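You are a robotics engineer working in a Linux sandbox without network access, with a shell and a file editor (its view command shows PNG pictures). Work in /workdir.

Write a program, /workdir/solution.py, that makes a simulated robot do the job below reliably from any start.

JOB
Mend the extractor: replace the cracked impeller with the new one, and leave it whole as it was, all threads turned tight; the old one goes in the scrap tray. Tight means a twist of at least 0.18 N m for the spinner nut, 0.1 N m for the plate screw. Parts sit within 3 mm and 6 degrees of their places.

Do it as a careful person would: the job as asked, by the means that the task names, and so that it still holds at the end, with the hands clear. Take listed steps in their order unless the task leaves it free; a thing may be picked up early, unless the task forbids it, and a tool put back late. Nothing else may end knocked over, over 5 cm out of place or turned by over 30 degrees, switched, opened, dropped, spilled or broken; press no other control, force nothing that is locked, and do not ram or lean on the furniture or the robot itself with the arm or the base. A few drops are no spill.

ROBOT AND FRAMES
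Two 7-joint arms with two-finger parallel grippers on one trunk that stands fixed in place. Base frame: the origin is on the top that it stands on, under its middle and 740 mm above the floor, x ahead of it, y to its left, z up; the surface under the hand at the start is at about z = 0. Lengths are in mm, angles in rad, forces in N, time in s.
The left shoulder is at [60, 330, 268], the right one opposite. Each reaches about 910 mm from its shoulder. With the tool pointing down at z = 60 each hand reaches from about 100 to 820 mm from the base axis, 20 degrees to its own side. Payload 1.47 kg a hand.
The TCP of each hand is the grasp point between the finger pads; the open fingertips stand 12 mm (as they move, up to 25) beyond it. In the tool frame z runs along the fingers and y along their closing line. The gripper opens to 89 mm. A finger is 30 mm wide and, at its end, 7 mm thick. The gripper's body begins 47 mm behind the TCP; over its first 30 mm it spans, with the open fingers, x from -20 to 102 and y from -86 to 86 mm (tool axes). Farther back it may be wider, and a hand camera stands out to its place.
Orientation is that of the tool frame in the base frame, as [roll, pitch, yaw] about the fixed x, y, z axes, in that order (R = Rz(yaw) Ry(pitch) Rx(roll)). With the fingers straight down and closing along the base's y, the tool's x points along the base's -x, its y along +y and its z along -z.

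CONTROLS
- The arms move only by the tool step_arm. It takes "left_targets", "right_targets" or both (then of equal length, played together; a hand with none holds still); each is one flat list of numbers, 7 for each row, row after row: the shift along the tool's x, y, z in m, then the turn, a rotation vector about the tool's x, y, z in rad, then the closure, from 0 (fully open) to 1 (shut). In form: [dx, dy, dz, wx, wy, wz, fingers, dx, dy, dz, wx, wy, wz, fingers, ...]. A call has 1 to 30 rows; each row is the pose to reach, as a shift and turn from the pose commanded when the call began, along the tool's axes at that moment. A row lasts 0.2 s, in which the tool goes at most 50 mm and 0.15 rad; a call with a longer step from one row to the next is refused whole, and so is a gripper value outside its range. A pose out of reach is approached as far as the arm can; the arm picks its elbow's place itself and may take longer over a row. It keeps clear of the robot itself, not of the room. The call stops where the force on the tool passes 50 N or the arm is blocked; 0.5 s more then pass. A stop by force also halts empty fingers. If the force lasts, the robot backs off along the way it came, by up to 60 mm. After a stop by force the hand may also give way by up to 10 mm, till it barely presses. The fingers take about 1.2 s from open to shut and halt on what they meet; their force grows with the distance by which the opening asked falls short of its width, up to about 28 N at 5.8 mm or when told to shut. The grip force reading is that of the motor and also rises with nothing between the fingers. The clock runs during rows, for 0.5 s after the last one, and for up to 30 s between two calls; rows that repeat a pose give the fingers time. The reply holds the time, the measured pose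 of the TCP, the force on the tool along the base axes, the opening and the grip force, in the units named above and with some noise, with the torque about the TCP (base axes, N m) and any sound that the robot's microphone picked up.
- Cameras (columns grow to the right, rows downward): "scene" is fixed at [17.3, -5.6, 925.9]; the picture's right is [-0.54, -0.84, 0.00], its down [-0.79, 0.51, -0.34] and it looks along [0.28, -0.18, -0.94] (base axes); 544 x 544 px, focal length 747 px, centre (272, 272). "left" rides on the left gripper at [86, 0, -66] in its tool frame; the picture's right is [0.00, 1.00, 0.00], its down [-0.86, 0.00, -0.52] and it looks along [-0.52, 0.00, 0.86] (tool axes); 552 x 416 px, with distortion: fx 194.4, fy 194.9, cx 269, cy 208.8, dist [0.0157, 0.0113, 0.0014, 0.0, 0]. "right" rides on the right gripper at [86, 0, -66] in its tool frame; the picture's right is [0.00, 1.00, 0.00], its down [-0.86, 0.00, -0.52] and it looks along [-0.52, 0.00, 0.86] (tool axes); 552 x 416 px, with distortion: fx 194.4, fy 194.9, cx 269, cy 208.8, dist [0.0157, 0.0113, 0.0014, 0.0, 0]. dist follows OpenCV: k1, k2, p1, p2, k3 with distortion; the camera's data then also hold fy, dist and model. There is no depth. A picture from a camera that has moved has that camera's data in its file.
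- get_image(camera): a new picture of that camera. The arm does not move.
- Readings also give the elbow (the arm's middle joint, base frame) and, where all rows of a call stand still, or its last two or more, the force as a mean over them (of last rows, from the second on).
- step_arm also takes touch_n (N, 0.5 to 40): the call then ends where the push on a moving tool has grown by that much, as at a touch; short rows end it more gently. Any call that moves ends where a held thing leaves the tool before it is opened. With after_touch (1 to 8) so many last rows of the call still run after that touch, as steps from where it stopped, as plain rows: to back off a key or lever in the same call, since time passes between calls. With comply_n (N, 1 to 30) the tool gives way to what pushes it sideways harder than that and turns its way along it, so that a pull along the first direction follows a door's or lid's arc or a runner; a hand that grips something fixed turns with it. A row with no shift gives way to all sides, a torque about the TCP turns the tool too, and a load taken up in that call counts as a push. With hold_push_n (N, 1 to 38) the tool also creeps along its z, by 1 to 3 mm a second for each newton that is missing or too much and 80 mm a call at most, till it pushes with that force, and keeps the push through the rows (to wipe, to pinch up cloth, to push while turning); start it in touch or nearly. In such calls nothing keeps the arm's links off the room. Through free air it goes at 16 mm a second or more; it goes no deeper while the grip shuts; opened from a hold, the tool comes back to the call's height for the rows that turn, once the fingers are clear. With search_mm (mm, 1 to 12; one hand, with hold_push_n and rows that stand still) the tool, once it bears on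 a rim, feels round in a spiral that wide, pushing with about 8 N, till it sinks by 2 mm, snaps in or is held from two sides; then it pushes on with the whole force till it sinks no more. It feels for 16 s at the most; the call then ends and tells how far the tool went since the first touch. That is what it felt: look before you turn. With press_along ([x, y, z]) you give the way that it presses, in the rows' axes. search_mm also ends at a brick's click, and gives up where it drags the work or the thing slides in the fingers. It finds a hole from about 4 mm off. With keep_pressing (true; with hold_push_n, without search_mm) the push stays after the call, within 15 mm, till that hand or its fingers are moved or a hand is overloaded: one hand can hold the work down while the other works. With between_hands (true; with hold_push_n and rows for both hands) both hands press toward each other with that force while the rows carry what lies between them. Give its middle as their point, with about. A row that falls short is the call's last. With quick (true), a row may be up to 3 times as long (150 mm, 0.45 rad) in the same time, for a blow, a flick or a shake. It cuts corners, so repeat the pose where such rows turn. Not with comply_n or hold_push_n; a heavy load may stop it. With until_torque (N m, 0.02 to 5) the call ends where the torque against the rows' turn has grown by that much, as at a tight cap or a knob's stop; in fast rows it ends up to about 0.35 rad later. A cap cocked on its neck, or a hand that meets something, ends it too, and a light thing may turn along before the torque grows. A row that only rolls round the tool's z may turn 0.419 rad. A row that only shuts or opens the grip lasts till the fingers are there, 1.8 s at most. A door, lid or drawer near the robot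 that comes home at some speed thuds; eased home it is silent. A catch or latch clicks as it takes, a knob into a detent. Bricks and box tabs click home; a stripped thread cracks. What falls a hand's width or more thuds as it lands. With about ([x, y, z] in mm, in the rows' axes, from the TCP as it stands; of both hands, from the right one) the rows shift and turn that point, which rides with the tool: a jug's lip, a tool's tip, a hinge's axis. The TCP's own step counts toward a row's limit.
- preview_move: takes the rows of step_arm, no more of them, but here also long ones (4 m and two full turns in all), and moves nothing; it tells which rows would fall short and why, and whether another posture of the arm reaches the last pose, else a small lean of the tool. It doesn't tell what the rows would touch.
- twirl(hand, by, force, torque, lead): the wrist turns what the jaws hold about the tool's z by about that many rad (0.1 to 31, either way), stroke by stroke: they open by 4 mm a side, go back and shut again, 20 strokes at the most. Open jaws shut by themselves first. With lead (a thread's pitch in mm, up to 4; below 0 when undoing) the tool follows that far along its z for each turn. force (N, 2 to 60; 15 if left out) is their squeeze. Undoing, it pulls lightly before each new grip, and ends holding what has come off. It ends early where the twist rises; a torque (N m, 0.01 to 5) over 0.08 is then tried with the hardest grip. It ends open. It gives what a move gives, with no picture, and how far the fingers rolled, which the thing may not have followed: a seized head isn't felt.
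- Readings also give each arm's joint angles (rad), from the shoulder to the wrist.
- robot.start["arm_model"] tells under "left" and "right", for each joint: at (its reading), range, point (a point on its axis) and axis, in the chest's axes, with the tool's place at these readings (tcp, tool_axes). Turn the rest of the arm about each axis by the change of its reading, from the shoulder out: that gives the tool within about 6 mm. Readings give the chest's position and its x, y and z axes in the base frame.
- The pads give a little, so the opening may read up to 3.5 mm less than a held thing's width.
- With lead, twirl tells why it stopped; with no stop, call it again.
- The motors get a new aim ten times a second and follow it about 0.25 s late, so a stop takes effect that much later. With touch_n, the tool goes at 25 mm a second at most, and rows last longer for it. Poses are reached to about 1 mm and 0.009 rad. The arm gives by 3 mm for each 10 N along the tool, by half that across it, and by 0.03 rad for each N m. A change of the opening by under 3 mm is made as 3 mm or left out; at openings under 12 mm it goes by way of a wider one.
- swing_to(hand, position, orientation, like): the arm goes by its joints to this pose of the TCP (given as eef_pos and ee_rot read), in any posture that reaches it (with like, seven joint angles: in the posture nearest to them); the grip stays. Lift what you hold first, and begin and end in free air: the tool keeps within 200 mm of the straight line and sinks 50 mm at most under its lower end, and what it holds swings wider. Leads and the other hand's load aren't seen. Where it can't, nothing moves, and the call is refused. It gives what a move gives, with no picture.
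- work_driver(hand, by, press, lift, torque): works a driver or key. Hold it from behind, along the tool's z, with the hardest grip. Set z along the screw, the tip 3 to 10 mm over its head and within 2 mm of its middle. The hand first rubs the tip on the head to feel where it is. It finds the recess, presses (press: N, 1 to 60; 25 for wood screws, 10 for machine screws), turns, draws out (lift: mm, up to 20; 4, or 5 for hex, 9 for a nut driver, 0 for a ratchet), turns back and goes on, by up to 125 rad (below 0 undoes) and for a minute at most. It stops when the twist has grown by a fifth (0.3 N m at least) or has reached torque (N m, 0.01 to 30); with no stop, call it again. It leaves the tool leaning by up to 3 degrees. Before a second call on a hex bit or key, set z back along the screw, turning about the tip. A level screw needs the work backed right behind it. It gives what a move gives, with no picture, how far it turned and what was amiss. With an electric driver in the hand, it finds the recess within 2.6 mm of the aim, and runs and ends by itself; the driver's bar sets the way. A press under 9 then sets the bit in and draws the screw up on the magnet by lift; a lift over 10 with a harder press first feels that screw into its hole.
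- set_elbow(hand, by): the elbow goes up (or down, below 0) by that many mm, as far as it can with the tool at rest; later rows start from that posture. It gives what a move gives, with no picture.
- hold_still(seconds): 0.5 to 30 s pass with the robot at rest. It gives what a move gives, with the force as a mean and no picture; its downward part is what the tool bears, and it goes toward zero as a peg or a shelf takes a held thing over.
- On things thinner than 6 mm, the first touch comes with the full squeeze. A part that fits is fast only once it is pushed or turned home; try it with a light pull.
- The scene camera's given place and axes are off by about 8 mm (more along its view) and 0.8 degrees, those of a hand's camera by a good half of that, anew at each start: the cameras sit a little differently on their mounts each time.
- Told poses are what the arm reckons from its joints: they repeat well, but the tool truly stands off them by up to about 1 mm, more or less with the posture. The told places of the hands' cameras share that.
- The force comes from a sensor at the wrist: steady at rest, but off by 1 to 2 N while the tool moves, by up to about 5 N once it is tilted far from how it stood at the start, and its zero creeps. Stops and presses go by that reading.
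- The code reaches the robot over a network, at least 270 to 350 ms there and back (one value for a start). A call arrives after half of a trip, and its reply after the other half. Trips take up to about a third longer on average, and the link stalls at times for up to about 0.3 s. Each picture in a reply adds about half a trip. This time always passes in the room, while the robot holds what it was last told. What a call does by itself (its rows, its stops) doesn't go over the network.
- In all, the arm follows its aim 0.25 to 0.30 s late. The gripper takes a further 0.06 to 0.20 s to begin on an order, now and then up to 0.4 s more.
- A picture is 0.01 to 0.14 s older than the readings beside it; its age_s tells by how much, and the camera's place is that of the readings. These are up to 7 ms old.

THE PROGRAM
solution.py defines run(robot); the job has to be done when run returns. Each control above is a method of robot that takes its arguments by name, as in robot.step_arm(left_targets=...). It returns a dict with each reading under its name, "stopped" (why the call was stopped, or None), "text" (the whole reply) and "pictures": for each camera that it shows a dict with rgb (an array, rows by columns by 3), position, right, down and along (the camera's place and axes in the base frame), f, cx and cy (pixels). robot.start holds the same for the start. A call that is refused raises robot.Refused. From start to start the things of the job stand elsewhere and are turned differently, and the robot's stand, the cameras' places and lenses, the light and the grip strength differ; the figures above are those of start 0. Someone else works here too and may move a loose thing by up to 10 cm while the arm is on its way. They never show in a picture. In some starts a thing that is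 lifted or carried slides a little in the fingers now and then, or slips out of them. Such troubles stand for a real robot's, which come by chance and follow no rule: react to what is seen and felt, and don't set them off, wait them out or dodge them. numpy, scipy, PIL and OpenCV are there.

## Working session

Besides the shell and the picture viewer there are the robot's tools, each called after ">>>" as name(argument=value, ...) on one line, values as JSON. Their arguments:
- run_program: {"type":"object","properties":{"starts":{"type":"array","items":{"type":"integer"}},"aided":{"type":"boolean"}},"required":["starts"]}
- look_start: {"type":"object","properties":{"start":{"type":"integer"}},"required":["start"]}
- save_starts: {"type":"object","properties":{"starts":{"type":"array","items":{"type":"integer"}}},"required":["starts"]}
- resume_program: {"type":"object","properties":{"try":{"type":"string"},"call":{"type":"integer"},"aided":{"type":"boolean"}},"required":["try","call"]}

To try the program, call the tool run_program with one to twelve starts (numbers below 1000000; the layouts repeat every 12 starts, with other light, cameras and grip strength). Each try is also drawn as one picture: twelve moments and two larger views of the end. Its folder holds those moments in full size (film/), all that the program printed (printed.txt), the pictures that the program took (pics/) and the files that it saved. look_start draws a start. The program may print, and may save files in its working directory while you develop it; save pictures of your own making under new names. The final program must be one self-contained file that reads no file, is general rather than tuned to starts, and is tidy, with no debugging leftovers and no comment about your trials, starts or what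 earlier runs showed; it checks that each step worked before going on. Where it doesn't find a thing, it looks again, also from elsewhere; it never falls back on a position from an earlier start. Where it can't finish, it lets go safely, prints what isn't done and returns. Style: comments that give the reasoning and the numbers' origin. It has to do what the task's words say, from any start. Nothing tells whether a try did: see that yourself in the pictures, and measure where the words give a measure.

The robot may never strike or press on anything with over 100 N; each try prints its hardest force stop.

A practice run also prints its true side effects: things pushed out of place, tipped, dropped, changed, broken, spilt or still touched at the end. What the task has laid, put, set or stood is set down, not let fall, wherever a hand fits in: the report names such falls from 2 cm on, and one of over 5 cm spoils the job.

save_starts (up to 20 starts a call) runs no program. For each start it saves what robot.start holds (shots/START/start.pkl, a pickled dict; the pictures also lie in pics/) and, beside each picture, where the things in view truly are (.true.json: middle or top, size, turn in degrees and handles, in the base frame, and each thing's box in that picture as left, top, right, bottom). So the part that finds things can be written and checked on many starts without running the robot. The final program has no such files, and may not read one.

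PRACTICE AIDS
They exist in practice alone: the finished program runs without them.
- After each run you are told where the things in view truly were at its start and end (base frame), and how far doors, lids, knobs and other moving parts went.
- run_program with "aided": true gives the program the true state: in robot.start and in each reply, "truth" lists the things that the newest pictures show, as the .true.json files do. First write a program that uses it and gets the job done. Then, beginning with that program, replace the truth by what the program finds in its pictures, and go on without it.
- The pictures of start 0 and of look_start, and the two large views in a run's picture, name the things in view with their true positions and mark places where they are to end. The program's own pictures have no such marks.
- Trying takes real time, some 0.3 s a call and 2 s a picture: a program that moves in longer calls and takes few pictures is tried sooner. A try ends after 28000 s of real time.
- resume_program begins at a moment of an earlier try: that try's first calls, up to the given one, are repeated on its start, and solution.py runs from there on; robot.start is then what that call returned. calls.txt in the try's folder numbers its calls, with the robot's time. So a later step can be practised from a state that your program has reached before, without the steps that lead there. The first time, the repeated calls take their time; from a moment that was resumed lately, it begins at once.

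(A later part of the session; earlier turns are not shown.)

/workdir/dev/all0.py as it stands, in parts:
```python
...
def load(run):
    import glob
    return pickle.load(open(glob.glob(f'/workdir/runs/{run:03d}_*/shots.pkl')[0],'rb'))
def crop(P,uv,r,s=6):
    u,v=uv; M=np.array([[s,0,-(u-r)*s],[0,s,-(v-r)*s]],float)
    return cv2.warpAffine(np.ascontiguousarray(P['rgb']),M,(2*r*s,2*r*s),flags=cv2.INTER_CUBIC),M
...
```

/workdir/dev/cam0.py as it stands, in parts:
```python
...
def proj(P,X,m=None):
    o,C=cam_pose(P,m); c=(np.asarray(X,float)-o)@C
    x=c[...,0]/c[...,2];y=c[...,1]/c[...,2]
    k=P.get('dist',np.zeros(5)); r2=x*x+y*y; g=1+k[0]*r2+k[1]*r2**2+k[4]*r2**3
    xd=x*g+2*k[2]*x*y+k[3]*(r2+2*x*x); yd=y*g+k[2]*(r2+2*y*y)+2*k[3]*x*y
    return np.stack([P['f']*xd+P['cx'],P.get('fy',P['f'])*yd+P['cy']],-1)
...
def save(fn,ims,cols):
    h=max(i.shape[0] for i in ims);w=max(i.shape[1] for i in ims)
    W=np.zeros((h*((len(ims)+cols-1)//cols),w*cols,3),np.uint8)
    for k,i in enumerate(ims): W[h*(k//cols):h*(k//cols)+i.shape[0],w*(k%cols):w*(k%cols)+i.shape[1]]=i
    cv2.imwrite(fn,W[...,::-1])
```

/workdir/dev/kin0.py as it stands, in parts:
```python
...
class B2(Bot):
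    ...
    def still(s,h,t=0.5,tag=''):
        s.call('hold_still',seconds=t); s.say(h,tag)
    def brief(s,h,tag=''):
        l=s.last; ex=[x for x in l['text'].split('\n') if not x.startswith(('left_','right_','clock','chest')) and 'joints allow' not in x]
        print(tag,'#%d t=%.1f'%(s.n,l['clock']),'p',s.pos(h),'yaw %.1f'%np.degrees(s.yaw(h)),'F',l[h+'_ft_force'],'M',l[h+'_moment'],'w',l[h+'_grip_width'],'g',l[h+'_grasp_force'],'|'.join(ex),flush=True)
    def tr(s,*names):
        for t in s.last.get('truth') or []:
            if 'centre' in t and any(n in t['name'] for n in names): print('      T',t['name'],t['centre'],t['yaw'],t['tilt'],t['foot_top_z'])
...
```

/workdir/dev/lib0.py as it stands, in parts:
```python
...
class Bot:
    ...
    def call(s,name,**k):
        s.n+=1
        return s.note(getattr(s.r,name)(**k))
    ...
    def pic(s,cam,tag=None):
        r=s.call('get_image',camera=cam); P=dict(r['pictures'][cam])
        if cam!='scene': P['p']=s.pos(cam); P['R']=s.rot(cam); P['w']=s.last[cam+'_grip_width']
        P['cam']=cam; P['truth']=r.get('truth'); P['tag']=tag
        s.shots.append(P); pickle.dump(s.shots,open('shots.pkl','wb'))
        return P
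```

```bash
cd /workdir; ls; ls dev runs; cat dev/lib0.py dev/kin0.py
```

```text
dev
lay.py
m6l.npy
m6r.npy
m_scene.png
mont.py
p.sh
pics
runs
shots
solution.py
start0
tab.py
v1.png
v2.png
dev:
all0.py
cam0.py
e1.py
e2.py
e3.py
e4.py
e5.py
e6.py
e7.py
fit0.py
kin0.py
lib0.py

runs:
002_start4
004_start0
006_start6
007_start6
008_start6
009_start6
010_start6
011_start6
012_start6
013_start6
014_start6
import numpy as np, cv2, pickle, time
from scipy.spatial.transform import Rotation as Rot
np.set_printoptions(precision=2, suppress=True, linewidth=200)

def down(yaw):
    "tool straight down, its x axis (camera side) pointing to azimuth yaw"
    c,s=np.cos(yaw),np.sin(yaw)
    return np.array([[c,s,0],[s,-c,0],[0,0,-1.]])
def Rz(a): return Rot.from_rotvec([0,0,a]).as_matrix()

class Bot:
    def __init__(s,robot):
        s.r=robot; s.last=robot.start; s.grip={}
        for h in('left','right'):
            w=s.last[h+'_grip_width']; s.grip[h]=0. if w>85 else (1. if s.last[h+'_grasp_force']>10 else 1-w/89)
        s.n=0; s.truth={}; s.note(robot.start); s.shots=[]
    def note(s,r):
        s.last={**s.last,**r}
        for t in r.get('truth',None) or []:
            if isinstance(t,dict) and 'centre' in t: s.truth.setdefault(t['name'],[]).append(t)
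        return r
    def pos(s,h): return np.array(s.last[h+'_eef_pos'],float)
    def rot(s,h): return Rot.from_euler('xyz',s.last[h+'_ee_rot']).as_matrix()
    def yaw(s,h): R=s.rot(h); return np.arctan2(R[1,0],R[0,0])
    def say(s,h,tag=''):
        l=s.last; print(tag,'t=%.1f'%l['clock'],h,'p',s.pos(h),'yaw %.1f'%np.degrees(s.yaw(h)),'z',s.rot(h)[:,2].round(3),'F',l[h+'_ft_force'],'M',l[h+'_moment'],'w',l[h+'_grip_width'],'g',l[h+'_grasp_force'],'q',l[h+'_joint angles'],'stop',l['stopped'],flush=True)
    def extra(s):
        print('   |',' | '.join(x for x in s.last['text'].split('\n') if not x.startswith(('left_','right_','clock','chest'))),flush=True)
    def call(s,name,**k):
        s.n+=1
        return s.note(getattr(s.r,name)(**k))
    def go(s,h,p=None,R=None,grip=None,step=40,turn=0.13,hold=0,d=None,dyaw=None,**k):
        p0,R0=s.pos(h),s.rot(h)
        if d is not None: p=p0+np.array(d,float)
        if p is None: p=p0
        if R is None: R=R0
        if grip is not None: s.grip[h]=grip
        w=Rot.from_matrix(R0.T@R).as_rotvec()
        if dyaw is not None: w=np.array([0,0,-dyaw])
        if np.hypot(w[0],w[1])<0.01 and np.linalg.norm(p-p0)<1e-6: turn=0.4
        dp=R0.T@(np.array(p,float)-p0)
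        n=int(max(1,np.ceil(np.linalg.norm(dp)/step),np.ceil(np.linalg.norm(w)/turn)))
        done=0
        while done<n:
            m=min(30-hold,n-done); Rk=Rot.from_rotvec(w*done/n).as_matrix()
            rows=[]
            for i in list(range(1,m+1))+[m]*hold:
                rows+=list(Rk.T@dp*i/n/1000)+list(w*i/n)+[s.grip[h]]
            r=s.call('step_arm',**{h+'_targets':[float(x) for x in rows]},**k)
            done+=m
            if r['stopped']: break
        return r
    def width(s,h,w,**k):
        s.grip[h]=float(np.clip(1-w/89,0,1))
        return s.call('step_arm',**{h+'_targets':[0,0,0,0,0,0,s.grip[h]]},**k)
    def swing(s,h,p,R,like=None):
        k={} if like is None else {'like':[float(x) for x in like]}
        return s.call('swing_to',hand=h,position=[float(x) for x in p],orientation=[float(x) for x in Rot.from_matrix(R).as_euler('xyz')],**k)
    def pic(s,cam,tag=None):
        r=s.call('get_image',camera=cam); P=dict(r['pictures'][cam])
        if cam!='scene': P['p']=s.pos(cam); P['R']=s.rot(cam); P['w']=s.last[cam+'_grip_width']
        P['cam']=cam; P['truth']=r.get('truth'); P['tag']=tag
        s.shots.append(P); pickle.dump(s.shots,open('shots.pkl','wb'))
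        return P
class Kin:
    def __init__(s,start,h):
        m=start['arm_model'][h]; c=np.array(start['chest position'],float)
        s.at=np.array(m['at']); s.rng=np.array(m['range']); s.pt=np.array(m['point'])+c
        s.ax=np.array(m['axis']); s.ax/=np.linalg.norm(s.ax,axis=1)[:,None]
        s.tcp=np.array(m['tcp'])+c; s.R=Rot.from_matrix(np.array(m['tool_axes']).T).as_matrix()
        s.sg=s.ax[0,2]
    def fk(s,q):
        R=np.eye(3);t=np.zeros(3);P=[];A=[]
        Rs=Rot.from_rotvec(s.ax*(np.array(q)-s.at)[:,None]).as_matrix()
        for i in range(7):
            P.append(R@s.pt[i]+t);A.append(R@s.ax[i])
            t=t+R@(s.pt[i]-Rs[i]@s.pt[i]);R=R@Rs[i]
        return R@s.tcp+t,R@s.R,np.array(P),np.array(A)
    def ik(s,p,R,q0,pull=None):
        q=np.array(q0,float)
        for it in range(200):
            pp,RR,P,A=s.fk(q)
            e=np.r_[(p-pp)/300,Rot.from_matrix(R@RR.T).as_rotvec()]
            J=np.r_[np.cross(A,pp-P).T/300,A.T]
            if pull is not None:
                e=np.r_[e,pull[1]-q[pull[0]]];J=np.r_[J,np.eye(7)[pull[0]][None]]
            if np.abs(e).max()<1e-4: return q
            d=J.T@np.linalg.solve(J@J.T+1e-4*np.eye(len(e)),e)
            q+=d*min(1,0.3/np.abs(d).max())
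        return None
    def planar(s,p,yaw,j3=0.):
        az=np.arctan2(p[1]-s.pt[0,1],p[0]-s.pt[0,0])
        q=s.ik(np.array(p,float),down(yaw),[az*s.sg,-0.5,0,2.2,0,1.3,s.sg*((az-yaw+np.pi)%(2*np.pi)-np.pi)],(2,j3))
        if q is not None: q[6]=(q[6]+np.pi)%(2*np.pi)-np.pi
        return q
class B2(Bot):
    def __init__(s,robot):
        super().__init__(robot)
        st=robot.start if 'arm_model' in robot.start else None
        if st is None: st=pickle.load(open('/workdir/shots/0/start.pkl','rb'))
        s.K={h:Kin(st,h) for h in('left','right')}
    def sw(s,h,p,yaw,j3=0.):
        q=s.K[h].planar(p,yaw,j3)
        try: s.swing(h,p,down(yaw),q)
        except s.r.Refused as e: print('REFUSED',q,e); return False
        s.say(h,'swing'); return True
    def still(s,h,t=0.5,tag=''):
        s.call('hold_still',seconds=t); s.say(h,tag)
    def brief(s,h,tag=''):
        l=s.last; ex=[x for x in l['text'].split('\n') if not x.startswith(('left_','right_','clock','chest')) and 'joints allow' not in x]
        print(tag,'#%d t=%.1f'%(s.n,l['clock']),'p',s.pos(h),'yaw %.1f'%np.degrees(s.yaw(h)),'F',l[h+'_ft_force'],'M',l[h+'_moment'],'w',l[h+'_grip_width'],'g',l[h+'_grasp_force'],'|'.join(ex),flush=True)
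    def tr(s,*names):
        for t in s.last.get('truth') or []:
            if 'centre' in t and any(n in t['name'] for n in names): print('      T',t['name'],t['centre'],t['yaw'],t['tilt'],t['foot_top_z'])
def ext(w): return 25.25-(52-np.sqrt(52**2-((w-20)/2)**2))
def lean(yaw,a,toward=None):
    "tool down with camera toward yaw; wrist leaned by a toward azimuth toward"
    t=yaw if toward is None else toward
    return Rot.from_rotvec(a*np.array([-np.sin(t),np.cos(t),0])).as_matrix()@down(yaw)
```

```bash
cd /workdir; cat dev/cam0.py dev/fit0.py dev/all0.py; ls -t dev/e*.py | head -3; cat $(ls -t dev/e*.py | head -1); cat runs/014_start6/printed.txt | tail -60; tail -30 runs/014_start6/calls.txt
```

```text
from scipy.ndimage import map_coordinates, gaussian_filter
from scipy.optimize import least_squares
def cam_pose(P,m=None):
    C=np.array([P['right'],P['down'],P['along']],float).T; o=np.array(P['position'],float)
    if m is not None:
        o=o+C@m[:3]; C=C@Rot.from_rotvec(m[3:]).as_matrix()
    return o,C
def proj(P,X,m=None):
    o,C=cam_pose(P,m); c=(np.asarray(X,float)-o)@C
    x=c[...,0]/c[...,2];y=c[...,1]/c[...,2]
    k=P.get('dist',np.zeros(5)); r2=x*x+y*y; g=1+k[0]*r2+k[1]*r2**2+k[4]*r2**3
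    xd=x*g+2*k[2]*x*y+k[3]*(r2+2*x*x); yd=y*g+k[2]*(r2+2*y*y)+2*k[3]*x*y
    return np.stack([P['f']*xd+P['cx'],P.get('fy',P['f'])*yd+P['cy']],-1)
def ray(P,uv,m=None):
    o,C=cam_pose(P,m); Km=np.array([[P['f'],0,P['cx']],[0,P.get('fy',P['f']),P['cy']],[0,0,1]])
    xy=cv2.undistortPoints(np.array(uv,float).reshape(-1,1,2),Km,np.array(P.get('dist',np.zeros(5)),float)).reshape(-1,2)
    d=np.c_[xy,np.ones(len(xy))]@C.T
    return o,d/np.linalg.norm(d,axis=1)[:,None]
def onz(P,uv,z,m=None):
    o,d=ray(P,uv,m); return o+d*((z-o[2])/d[:,2])[:,None]
def ortho(P,c,yaw,z,half,res,m=None):
    g=np.arange(-half,half+1e-6,res); a,bb=np.meshgrid(g,-g)
    X=np.stack([c[0]+a*np.cos(yaw)-bb*np.sin(yaw),c[1]+a*np.sin(yaw)+bb*np.cos(yaw),np.full_like(a,z)],-1)
    uv=proj(P,X,m).astype(np.float32)
    return cv2.remap(np.ascontiguousarray(P['rgb']),uv[...,0],uv[...,1],cv2.INTER_CUBIC)
def save(fn,ims,cols):
    h=max(i.shape[0] for i in ims);w=max(i.shape[1] for i in ims)
    W=np.zeros((h*((len(ims)+cols-1)//cols),w*cols,3),np.uint8)
    for k,i in enumerate(ims): W[h*(k//cols):h*(k//cols)+i.shape[0],w*(k%cols):w*(k%cols)+i.shape[1]]=i
    cv2.imwrite(fn,W[...,::-1])
def chan(P,name):
    k='_'+name
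    if k not in P:
        I=P['rgb'].astype(np.float32); r,g,bl=I[...,0],I[...,1],I[...,2]
        P[k]={'lum':lambda:(r+g+bl)/3,'white':lambda:I.min(2),'blue':lambda:bl-r,'red':lambda:r-(g+bl)/2,'green':lambda:g-(r+bl)/2,'b':lambda:bl}[name]()
    return P[k]
def selfmask(P):
    if '_mask' not in P:
        m=np.ones(P['rgb'].shape[:2],np.uint8); w=P['w']
        for sg in(-1,1):
            pts=[[x,sg*y,z] for x in(-17,17) for y,z in((w/2-2,ext(w)+2),(w/2+10,ext(w)+2),(w/2-2,-35),(w/2+45,-35))]
            uv=proj(P,P['p']+np.array(pts)@P['R'].T)
            cv2.fillConvexPoly(m,cv2.convexHull(uv.astype(np.int32)),0)
        m[330:]=0; m=cv2.erode(m,np.ones((15,15),np.uint8),borderValue=0); P['_mask']=m
    return P['_mask']
def measure(P,ch,X,N,wid,reach,m):
    "N: 3d normals; wid>0 bright ridge of that width, 0: edge bright inside (falls along N)"
    uv=proj(P,X,m); T=np.cross(N,[0,0,1.]); t=proj(P,X+T,m)-uv; t/=np.linalg.norm(t,axis=1)[:,None]
    n=np.c_[t[:,1],-t[:,0]]; sc=((proj(P,X+N,m)-uv)*n).sum(1); n*=np.sign(sc)[:,None]; sc=np.abs(sc)
    s=np.arange(-reach,reach+.01,.25); I=chan(P,ch)
    def prof(off):
        return sum(map_coordinates(I,np.moveaxis((uv[:,None]+(s[None]+off[:,None])[...,None]*n[:,None]+a*t[:,None])[...,::-1],-1,0),order=1) for a in(-1.5,0,1.5))/3
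    hw=wid*sc/2
    if wid>0:
        g1=prof(-hw+.75)-prof(-hw-.75); g2=prof(hw-.75)-prof(hw+.75); r=np.sqrt(np.maximum(g1,0)*np.maximum(g2,0))
    else: r=prof(hw-.75)-prof(hw+.75)
    r=gaussian_filter(r,(0,2),mode='nearest'); i=r.argmax(1); j=np.clip(i,1,len(s)-2); a=np.arange(len(X))
    d=(r[a,j-1]-r[a,j+1])/(2*(r[a,j-1]-2*r[a,j]+r[a,j+1])-1e-9)
    f=uv+(s[j]+.25*np.clip(d,-1,1))[:,None]*n
    H,W=I.shape; ok=(i==j)&(r[a,j]>8)&(selfmask(P)[np.clip(f[:,1],0,H-1).astype(int),np.clip(f[:,0],0,W-1).astype(int)]>0)
    return f,n,ok
def square(h,z,n=12,span=.8):
    t=np.linspace(-span,span,n)*h; X=[];N=[]
    for k in range(4):
        Rk=Rz(k*np.pi/2); X.append(np.c_[np.full(n,h),t,np.full(n,z)]@Rk.T); N.append(np.tile(Rk[:,0],(n,1)))
    return np.vstack(X),np.vstack(N)
def circle(r,z,n=24,c=(0,0)):
    a=np.arange(n)*2*np.pi/n; N=np.c_[np.cos(a),np.sin(a),0*a]; return N*r+[c[0],c[1],z],N
def bundle(views,model,x0,d0,dsig,m0=np.zeros(6),reaches=(8,5,3,2,2),show=None):
    "model(dims)->list of (X,N,channel,width)"
    v=np.r_[x0,m0,d0]; 
    def place(v): return [(X@Rz(v[2]).T+[v[0],v[1],0],N@Rz(v[2]).T,c,w) for X,N,c,w in model(v[9:])]
    for reach in reaches:
        parts=place(v); obs=[[measure(P,c,X,N,w,reach,v[3:9]) for X,N,c,w in parts] for P in views]
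        def res(v,raw=False):
            parts=place(v); out=[]
            for P,ob in zip(views,obs):
                out.append(np.concatenate([((proj(P,X,v[3:9])-f)*n).sum(1)[ok] for (X,_,_,_),(f,n,ok) in zip(parts,ob)]))
            if raw: return out
            return np.r_[np.concatenate(out),v[3:6]/5,v[6:9]/.01,(v[9:]-d0)/dsig]
        v=least_squares(res,v,loss='cauchy',f_scale=max(.3,reach/8),x_scale='jac').x
    print('pose',v[:2],np.degrees(v[2]).round(2),'mount',v[3:6],np.degrees(v[6:9]),'dims',v[9:],'\n med',[(len(r),round(float(np.median(np.abs(r))),2)) for r in res(v,True)])
    return v,obs
for f in('lib0','kin0','cam0','fit0'): exec(open(f'/workdir/dev/{f}.py').read())
def load(run):
    import glob
    return pickle.load(open(glob.glob(f'/workdir/runs/{run:03d}_*/shots.pkl')[0],'rb'))
def crop(P,uv,r,s=6):
    u,v=uv; M=np.array([[s,0,-(u-r)*s],[0,s,-(v-r)*s]],float)
    return cv2.warpAffine(np.ascontiguousarray(P['rgb']),M,(2*r*s,2*r*s),flags=cv2.INTER_CUBIC),M
def mark(im,M,uv,col=(255,255,0),r=2):
    for p in np.array(uv).reshape(-1,2):
        q=M@[p[0],p[1],1]; cv2.circle(im,(int(round(q[0]*8)),int(round(q[1]*8))),r*8,col,-1,cv2.LINE_AA,3)
dev/e7.py
dev/e6.py
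dev/e5.py
def run(robot):
    b=B2(robot); R='right'; b.grip[R]=1.
    def rows(lst,**k):
        out=[]
        for dx,dy,dz,w in lst: out+=[dx/1000,dy/1000,dz/1000,0,0,w,1.]
        t=time.time()
        try: b.call('step_arm',right_targets=[float(x) for x in out],**k)
        except robot.Refused as e: print('REFUSED',e); return
        b.brief(R,'rt %.1f'%(time.time()-t))
    b.still(R)
    for lst,k in (([(0,0,.1,.4)],{}),([(.1,0,0,.4)],{}),([(0,0,0,.4)],{'about':[1,1,180]})):
        out=[]
        for dx,dy,dz,w in lst: out+=[dx/1000,dy/1000,dz/1000,0,0,w,1.]
        try: print(robot.preview_move(right_targets=out,**k)['text'])
        except Exception as e: print('REF',e)
    rows([(0,0,-6,0)]*3); b.pic(R)
    rows([(0,0,0,.4*i) for i in range(1,6)]+[(0,0,0,2.0)]*2);  b.say(R); b.pic(R)
    rows([(0,0,.5*i,0) for i in range(1,21)],touch_n=4)
    rows([(0,0,0,0)]*4,hold_push_n=8)
    for k in range(10):
        rows([(0,0,0,-.2*i) for i in range(1,3)]+[(0,0,0,-.4)]*3,hold_push_n=8)
    b.say(R); b.pic(R); b.tr('screw')
 t=133.4 right p [226.  -82.7 236. ] yaw 53.7 z [-0. -0. -1.] F [-0.1, 0.1, -0.7] M [0.0, -0.02, 0.0] w 29.5 g 27.8 q [0.143, -0.803, 0.67, 2.532, 0.478, 1.323, -0.417] stop None
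every row is in reach
every row is in reach
every row is in reach
rt 1.4 #2 t=135.7 p [226.  -82.7 242.2] yaw 53.7 F [-0.1, 0.1, -0.9] M [-0.01, -0.01, 0.0] w 29.5 g 27.5 
rt 2.5 #4 t=138.4 p [226.4 -82.4 242.2] yaw -60.6 F [-0.1, 0.0, -0.6] M [-0.01, -0.02, 0.0] w 29.5 g 27.7 
 t=138.4 right p [226.4 -82.4 242.2] yaw -60.6 z [-0.  0. -1.] F [-0.1, 0.0, -0.6] M [-0.01, -0.02, 0.0] w 29.5 g 27.7 q [-0.309, -1.157, 0.873, 2.471, 0.784, 1.625, 1.246] stop None
rt 4.6 #6 t=143.7 p [226.2 -82.  232.2] yaw -60.6 F [-0.1, -0.1, -0.5] M [0.02, -0.02, 0.0] w 29.5 g 27.9 
rt 3.0 #7 t=145.2 p [226.  -82.2 230.5] yaw -60.5 F [-0.8, -0.6, 6.7] M [-0.09, 0.16, 0.0] w 29.5 g 27.3 
rt 4.1 #8 t=147.0 p [225.6 -82.2 229.3] yaw -37.9 F [-0.5, -0.4, 6.6] M [-0.05, 0.02, -0.02] w 29.5 g 27.9 
rt 4.1 #9 t=148.8 p [225.3 -81.9 229.4] yaw -14.9 F [-1.0, -1.5, 8.8] M [-0.29, 0.18, 0.0] w 29.5 g 27.9 
rt 4.1 #10 t=150.6 p [226.7 -82.2 229.7] yaw 8.0 F [0.2, -0.5, 6.2] M [-0.16, 0.02, 0.0] w 29.5 g 27.5 
rt 4.2 #11 t=152.4 p [226.4 -81.4 229.9] yaw 30.8 F [-1.2, -0.7, 8.3] M [-0.17, 0.14, -0.01] w 29.5 g 27.9 
rt 4.5 #12 t=154.2 p [226.5 -81.9 230. ] yaw 53.8 F [-0.9, -0.5, 8.0] M [-0.09, 0.18, -0.02] w 29.5 g 27.7 
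rt 4.4 #13 t=156.0 p [226.3 -81.9 230.1] yaw 76.7 F [-0.8, -0.4, 7.9] M [-0.11, 0.19, 0.0] w 29.5 g 27.5 
rt 4.5 #14 t=157.8 p [226.2 -81.8 230.1] yaw 99.5 F [-0.5, -0.5, 6.3] M [-0.15, 0.11, 0.0] w 29.5 g 28.0 
rt 4.6 #15 t=159.6 p [226.  -81.5 230.2] yaw 122.7 F [-0.7, -0.8, 7.9] M [-0.14, 0.2, -0.01] w 29.5 g 27.5 
rt 4.4 #16 t=161.4 p [225.9 -81.4 230.3] yaw 145.4 F [-1.1, -1.0, 8.1] M [-0.13, 0.2, 0.0] w 29.5 g 27.9 
rt 4.5 #17 t=163.2 p [226.  -81.9 230.4] yaw 168.3 F [-1.4, -1.9, 8.5] M [-0.29, 0.28, -0.01] w 29.5 g 27.9 
 t=163.2 right p [226.  -81.9 230.4] yaw 168.3 z [-0. -0. -1.] F [-1.4, -1.9, 8.5] M [-0.29, 0.28, -0.01] w 29.5 g 27.9 q [0.677, -0.623, 0.26, 2.569, 0.162, 1.187, -2.11] stop None
      T plate screw [128.0, -11.0, 51.0] -36.0 0 [42.0, 60.0]
      T plate screw [226.0, -83.0, 52.0] 164.0 0 [43.0, 61.0]
      T cross screwdriver [227.0, -79.0, 160.0] 66.0 87 [57.0, 263.0]
      T screwdriver stand [170.0, -449.0, 43.0] -93.0 0 [0.0, 85.0]
74 117.7 s step_arm
75 119.3 s step_arm
76 119.6 s get_image
77 122.8 s step_arm
78 123.1 s get_image
79 125.0 s step_arm
80 127.5 s step_arm
81 130.6 s step_arm
82 132.2 s step_arm
83 133.4 s hold_still
84 133.7 s preview_move
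85 134.0 s preview_move
86 134.3 s preview_move
87 135.7 s step_arm
88 136.0 s get_image
89 138.4 s step_arm
90 138.7 s get_image
91 143.7 s step_arm
92 145.2 s step_arm
93 147.0 s step_arm
94 148.8 s step_arm
95 150.6 s step_arm
96 152.4 s step_arm
97 154.2 s step_arm
98 156.0 s step_arm
99 157.8 s step_arm
100 159.6 s step_arm
101 161.4 s step_arm
102 163.2 s step_arm
103 163.5 s get_image
```

```bash
cd /workdir; cat > dev/e8.py <<'E'
def run(robot):
    b=B2(robot); R='right'; b.grip[R]=1.
    def rows(lst,**k):
        out=[]
        for dx,dy,dz,w in lst: out+=[dx/1000,dy/1000,dz/1000,0,0,w,1.]
        t=time.time()
        try: b.call('step_arm',right_targets=[float(x) for x in out],**k)
        except robot.Refused as e: print('REFUSED',e); return
        b.brief(R,'rt %.1f'%(time.time()-t))
    b.still(R)
    A=1.5*np.pi; a=A/12
    for k in range(8):
        rows([(0,0,-7,0)]*2)
        b.pic(R); b.tr('plate screw')
        rows([(0,0,0,a*i) for i in range(1,13)]+[(0,0,0,A)]); print(b.last['right_joint angles'])
        rows([(0,0,4,0)]*2)
        rows([(0,0,0,0)]*2+[(0,0,0,-a*i) for i in range(1,13)]+[(0,0,0,-A)]*2,hold_push_n=7); print(b.last['right_joint angles'])
    rows([(0,0,-15,0)]*2)
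    b.pic(R); b.tr('plate screw')
E
cat dev/lib0.py dev/kin0.py dev/e8.py > solution.py; cat p.sh
```

```text
cut -c1-${2:-230} $(ls -d /workdir/runs/* | tail -1)/printed.txt | head -${1:-1000}
```

>>> resume_program(try="014_start6", call=103, aided=true)

```text
start 6: the program ran to its end; ended at 252 s after 43 calls; force stops 0; side effects: xf driver is still touched; picture: runs/015_start6/film.png
truly, at the start (base frame, mm): fan housing middle [185.0, -31.0, 31.0], turned -36.0 degrees; new impeller middle [210.0, 236.0, 17.0], turned -102.0 degrees; inlet plate middle [175.0, -45.0, 59.0], turned -36.0 degrees; plate screw middle [225.0, -81.0, 51.0], turned -36.0 degrees; fan grille middle [175.0, -45.0, 73.0], turned -36.0 degrees; cracked impeller middle [175.0, -45.0, 29.0], turned -36.0 degrees; scrap tray top [270.0, -271.0, 4.0], turned -83.0 degrees; cross screwdriver middle [198.0, -421.0, 114.0], turned -98.0 degrees; fan leaflet middle [495.0, -136.0, 133.0], turned -89.0 degrees; scrap tray middle [270.0, -271.0, 15.0], turned -83.0 degrees; screwdriver stand middle [170.0, -449.0, 43.0], turned -93.0 degrees
truly, at the end (base frame, mm): fan housing middle [187.0, -33.0, 31.0], turned -36.0 degrees; new impeller middle [210.0, 236.0, 17.0], turned -102.0 degrees; inlet plate middle [177.0, -47.0, 59.0], turned -36.0 degrees; spinner nut middle [177.0, -47.0, 52.0], turned -36.0 degrees; plate screw middle [128.0, -11.0, 51.0], turned -36.0 degrees; plate screw middle [226.0, -83.0, 57.0], turned -177.0 degrees; fan grille middle [380.0, 201.0, 16.0], turned 0.0 degrees; cracked impeller middle [177.0, -47.0, 29.0], turned -36.0 degrees; scrap tray top [270.0, -271.0, 4.0], turned -83.0 degrees; cross screwdriver middle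 [227.0, -79.0, 176.0], turned 70.0 degrees; scrap tray middle [270.0, -271.0, 15.0], turned -83.0 degrees; fan leaflet middle [495.0, -136.0, 133.0], turned -89.0 degrees; screwdriver stand middle [170.0, -449.0, 43.0], turned -93.0 degrees
7, 1.503, 2.059]
rt 2.1 #25 t=213.6 p [226.3 -82.8 232.8] yaw -101.4 F [0.9, -0.4, 1.1] M [-0.11, -0.01, 0.01] w 29.5 g 28.0 
rt 12.0 #26 t=218.0 p [225.5 -81.9 233.8] yaw 168.2 F [-0.1, -1.5, 6.0] M [-0.14, 0.04, -0.01] w 29.5 g 27.8 
[0.939, -0.607, 0.037, 2.566, 0.021, 1.183, -1.974]
rt 2.3 #27 t=219.2 p [225.6 -82.2 237.3] yaw 168.3 F [0.3, -0.1, -0.9] M [0.01, 0.03, 0.0] w 29.5 g 28.2 
      T plate screw [128.0, -11.0, 51.0] -36.0 0 [42.0, 60.0]
      T plate screw [226.0, -83.0, 55.0] 78.0 0 [46.0, 64.0]
rt 3.6 #29 t=223.0 p [225.5 -82.6 237.7] yaw -101.3 F [0.0, -0.2, -0.7] M [0.03, -0.01, 0.01] w 29.5 g 28.0 
[-0.14, -1.007, 0.827, 2.505, 0.675, 1.482, 2.084]
rt 1.8 #30 t=224.2 p [225.7 -82.5 233.6] yaw -101.8 F [0.6, -0.9, -0.7] M [-0.06, -0.01, 0.0] w 29.5 g 27.7 
rt 10.9 #31 t=228.6 p [226.3 -82.7 234.4] yaw 168.3 F [-0.6, -1.5, 5.8] M [-0.21, 0.15, -0.01] w 29.5 g 27.9 
[0.963, -0.609, 0.01, 2.566, 0.009, 1.183, -1.969]
rt 2.1 #32 t=229.8 p [225.3 -82.5 237.3] yaw 168.4 F [0.3, -0.4, -0.6] M [0.05, 0.04, 0.0] w 29.5 g 27.7 
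      T plate screw [128.0, -11.0, 51.0] -36.0 0 [42.0, 60.0]
      T plate screw [226.0, -83.0, 56.0] -12.0 0 [47.0, 65.0]
rt 4.1 #34 t=233.6 p [226.1 -82.5 237.3] yaw -101.4 F [0.4, -0.4, -0.7] M [0.06, 0.04, 0.0] w 29.5 g 27.6 
[-0.122, -0.988, 0.82, 2.505, 0.661, 1.466, 2.1]
rt 1.8 #35 t=234.8 p [226.1 -82.6 234.4] yaw -101.8 F [0.2, -0.1, -0.3] M [0.02, -0.04, 0.01] w 29.5 g 28.1 
rt 11.1 #36 t=239.1 p [226.1 -82.2 235.1] yaw 168.3 F [-0.7, -0.9, 5.9] M [-0.04, 0.1, -0.01] w 29.5 g 28.1 
[0.983, -0.606, -0.002, 2.562, 0.0, 1.189, -1.957]
rt 2.1 #37 t=240.3 p [225.6 -83.  238.3] yaw 168.2 F [-0.1, -0.4, -0.5] M [0.05, -0.03, 0.01] w 29.5 g 27.5 
      T plate screw [128.0, -11.0, 51.0] -36.0 0 [42.0, 60.0]
      T plate screw [226.0, -83.0, 57.0] -102.0 0 [48.0, 66.0]
rt 3.8 #39 t=244.1 p [226.1 -82.8 239.1] yaw -101.6 F [-0.1, -0.2, -0.9] M [0.02, -0.04, 0.0] w 29.5 g 28.0 
[-0.099, -0.972, 0.806, 2.506, 0.644, 1.454, 2.121]
rt 1.7 #40 t=245.3 p [226.1 -82.6 235. ] yaw -101.5 F [-0.2, -0.8, 0.1] M [-0.05, 0.1, 0.0] w 29.5 g 28.1 
rt 11.2 #41 t=249.7 p [226.2 -82.5 235.4] yaw 168.3 F [-0.5, -0.8, 5.5] M [-0.06, 0.07, 0.01] w 29.5 g 27.5 
[1.005, -0.609, -0.024, 2.562, -0.012, 1.187, -1.946]
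rt 2.5 #42 t=250.9 p [226.1 -82.9 246.5] yaw 168.3 F [-0.2, -0.3, -0.7] M [0.05, -0.03, 0.0] w 29.5 g 28.3 
      T plate screw [128.0, -11.0, 51.0] -36.0 0 [42.0, 60.0]
      T plate screw [226.0, -83.0, 57.0] -177.0 0 [48.0, 66.0]
```

```bash
cd /workdir; ./p.sh | grep -v "^\[" | cut -c1-140; cat > t.py <<'E'
exec(open('dev/all0.py').read())
S=load(15)
ims=[]
for P in S:
    uv=proj(P,[226,-83,65],np.load('m6r.npy'))
    ims.append(crop(P,uv,30,5)[0])
save('v1.png',ims,3)
E
python3 t.py
```

```text
 t=164.9 right p [226.1 -82.  229.9] yaw 168.3 z [-0. -0. -1.] F [-1.4, -1.8, 8.4] M [-0.29, 0.26, -0.02] w 29.5 g 27.8 q [0.677, -0.623, 0.
rt 2.4 #2 t=166.1 p [225.7 -82.5 233.1] yaw 168.3 F [0.3, 0.3, -1.1] M [-0.04, 0.04, 0.0] w 29.5 g 27.9 
      T plate screw [128.0, -11.0, 51.0] -36.0 0 [42.0, 60.0]
      T plate screw [226.0, -83.0, 52.0] 164.0 0 [43.0, 61.0]
rt 3.8 #4 t=169.9 p [225.5 -82.  233.9] yaw -101.7 F [0.5, 0.1, -0.9] M [-0.02, 0.07, 0.0] w 29.5 g 28.6 
rt 1.9 #5 t=171.1 p [225.6 -82.5 230.8] yaw -101.5 F [-0.2, -1.0, 2.9] M [-0.16, 0.09, 0.0] w 29.5 g 28.0 
rt 11.1 #6 t=175.5 p [225.5 -82.  230.8] yaw 168.3 F [-0.6, -0.8, 6.2] M [-0.12, 0.16, -0.02] w 29.5 g 28.1 
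rt 2.3 #7 t=176.7 p [226.  -82.2 234.4] yaw 168.2 F [0.3, -0.2, -1.0] M [0.03, 0.03, -0.01] w 29.5 g 27.6 
      T plate screw [128.0, -11.0, 51.0] -36.0 0 [42.0, 60.0]
      T plate screw [226.0, -83.0, 52.0] 74.0 0 [43.0, 61.0]
rt 3.9 #9 t=180.5 p [225.7 -81.9 234.5] yaw -101.7 F [0.2, -0.3, -0.9] M [0.04, 0.02, -0.01] w 29.5 g 28.1 
rt 2.1 #10 t=181.7 p [226.  -82.3 232.4] yaw -101.6 F [-0.3, -1.2, 3.1] M [-0.21, 0.08, 0.0] w 29.5 g 28.0 
rt 11.9 #11 t=186.1 p [225.2 -82.1 231.5] yaw 168.5 F [-0.3, -1.5, 4.7] M [-0.16, 0.1, -0.02] w 29.5 g 28.1 
rt 2.2 #12 t=187.3 p [225.7 -82.5 235.4] yaw 168.5 F [0.0, -0.3, -0.8] M [0.03, -0.01, -0.01] w 29.5 g 28.5 
      T plate screw [128.0, -11.0, 51.0] -36.0 0 [42.0, 60.0]
      T plate screw [226.0, -83.0, 53.0] -16.0 0 [44.0, 62.0]
rt 4.8 #14 t=191.2 p [226.  -82.4 236. ] yaw -101.7 F [0.1, -0.3, -0.5] M [0.03, 0.0, 0.0] w 29.5 g 27.9 
rt 2.0 #15 t=192.4 p [225.9 -82.6 232.8] yaw -101.6 F [0.3, -0.6, -0.1] M [-0.09, -0.03, 0.01] w 29.5 g 27.5 
rt 12.1 #16 t=196.7 p [226.  -82.4 232.4] yaw 168.3 F [-0.9, -1.8, 6.0] M [-0.16, 0.16, -0.01] w 29.5 g 28.8 
rt 2.4 #17 t=197.9 p [226.  -82.5 235.9] yaw 168.3 F [0.3, -0.4, -0.9] M [0.05, 0.03, 0.0] w 29.5 g 28.2 
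      T plate screw [128.0, -11.0, 51.0] -36.0 0 [42.0, 60.0]
      T plate screw [226.0, -83.0, 54.0] -102.0 0 [45.0, 63.0]
rt 4.2 #19 t=201.8 p [225.5 -82.6 236.3] yaw -101.8 F [0.2, -0.2, -0.7] M [0.02, 0.02, 0.0] w 29.5 g 28.2 
rt 1.9 #20 t=203.0 p [225.7 -83.  232.1] yaw -101.6 F [0.8, -0.4, -0.2] M [-0.08, -0.11, 0.0] w 29.5 g 28.6 
rt 12.1 #21 t=207.4 p [226.2 -82.2 233.1] yaw 168.1 F [-0.2, -1.7, 6.1] M [-0.3, 0.09, 0.0] w 29.5 g 28.0 
rt 2.5 #22 t=208.6 p [225.6 -82.7 236.5] yaw 168.1 F [0.2, 0.1, -0.6] M [-0.02, 0.02, 0.0] w 29.5 g 28.3 
      T plate screw [128.0, -11.0, 51.0] -36.0 0 [42.0, 60.0]
      T plate screw [226.0, -83.0, 55.0] 168.0 0 [46.0, 64.0]
rt 3.8 #24 t=212.4 p [225.6 -82.4 236.9] yaw -101.4 F [0.2, 0.1, -0.5] M [-0.01, 0.01, 0.0] w 29.5 g 28.1 
rt 2.1 #25 t=213.6 p [226.3 -82.8 232.8] yaw -101.4 F [0.9, -0.4, 1.1] M [-0.11, -0.01, 0.01] w 29.5 g 28.0 
rt 12.0 #26 t=218.0 p [225.5 -81.9 233.8] yaw 168.2 F [-0.1, -1.5, 6.0] M [-0.14, 0.04, -0.01] w 29.5 g 27.8 
rt 2.3 #27 t=219.2 p [225.6 -82.2 237.3] yaw 168.3 F [0.3, -0.1, -0.9] M [0.01, 0.03, 0.0] w 29.5 g 28.2 
      T plate screw [128.0, -11.0, 51.0] -36.0 0 [42.0, 60.0]
      T plate screw [226.0, -83.0, 55.0] 78.0 0 [46.0, 64.0]
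rt 3.6 #29 t=223.0 p [225.5 -82.6 237.7] yaw -101.3 F [0.0, -0.2, -0.7] M [0.03, -0.01, 0.01] w 29.5 g 28.0 
rt 1.8 #30 t=224.2 p [225.7 -82.5 233.6] yaw -101.8 F [0.6, -0.9, -0.7] M [-0.06, -0.01, 0.0] w 29.5 g 27.7 
rt 10.9 #31 t=228.6 p [226.3 -82.7 234.4] yaw 168.3 F [-0.6, -1.5, 5.8] M [-0.21, 0.15, -0.01] w 29.5 g 27.9 
rt 2.1 #32 t=229.8 p [225.3 -82.5 237.3] yaw 168.4 F [0.3, -0.4, -0.6] M [0.05, 0.04, 0.0] w 29.5 g 27.7 
      T plate screw [128.0, -11.0, 51.0] -36.0 0 [42.0, 60.0]
      T plate screw [226.0, -83.0, 56.0] -12.0 0 [47.0, 65.0]
rt 4.1 #34 t=233.6 p [226.1 -82.5 237.3] yaw -101.4 F [0.4, -0.4, -0.7] M [0.06, 0.04, 0.0] w 29.5 g 27.6 
rt 1.8 #35 t=234.8 p [226.1 -82.6 234.4] yaw -101.8 F [0.2, -0.1, -0.3] M [0.02, -0.04, 0.01] w 29.5 g 28.1 
rt 11.1 #36 t=239.1 p [226.1 -82.2 235.1] yaw 168.3 F [-0.7, -0.9, 5.9] M [-0.04, 0.1, -0.01] w 29.5 g 28.1 
rt 2.1 #37 t=240.3 p [225.6 -83.  238.3] yaw 168.2 F [-0.1, -0.4, -0.5] M [0.05, -0.03, 0.01] w 29.5 g 27.5 
      T plate screw [128.0, -11.0, 51.0] -36.0 0 [42.0, 60.0]
      T plate screw [226.0, -83.0, 57.0] -102.0 0 [48.0, 66.0]
rt 3.8 #39 t=244.1 p [226.1 -82.8 239.1] yaw -101.6 F [-0.1, -0.2, -0.9] M [0.02, -0.04, 0.0] w 29.5 g 28.0 
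rt 1.7 #40 t=245.3 p [226.1 -82.6 235. ] yaw -101.5 F [-0.2, -0.8, 0.1] M [-0.05, 0.1, 0.0] w 29.5 g 28.1 
rt 11.2 #41 t=249.7 p [226.2 -82.5 235.4] yaw 168.3 F [-0.5, -0.8, 5.5] M [-0.06, 0.07, 0.01] w 29.5 g 27.5 
rt 2.5 #42 t=250.9 p [226.1 -82.9 246.5] yaw 168.3 F [-0.2, -0.3, -0.7] M [0.05, -0.03, 0.0] w 29.5 g 28.3 
      T plate screw [128.0, -11.0, 51.0] -36.0 0 [42.0, 60.0]
      T plate screw [226.0, -83.0, 57.0] -177.0 0 [48.0, 66.0]
```

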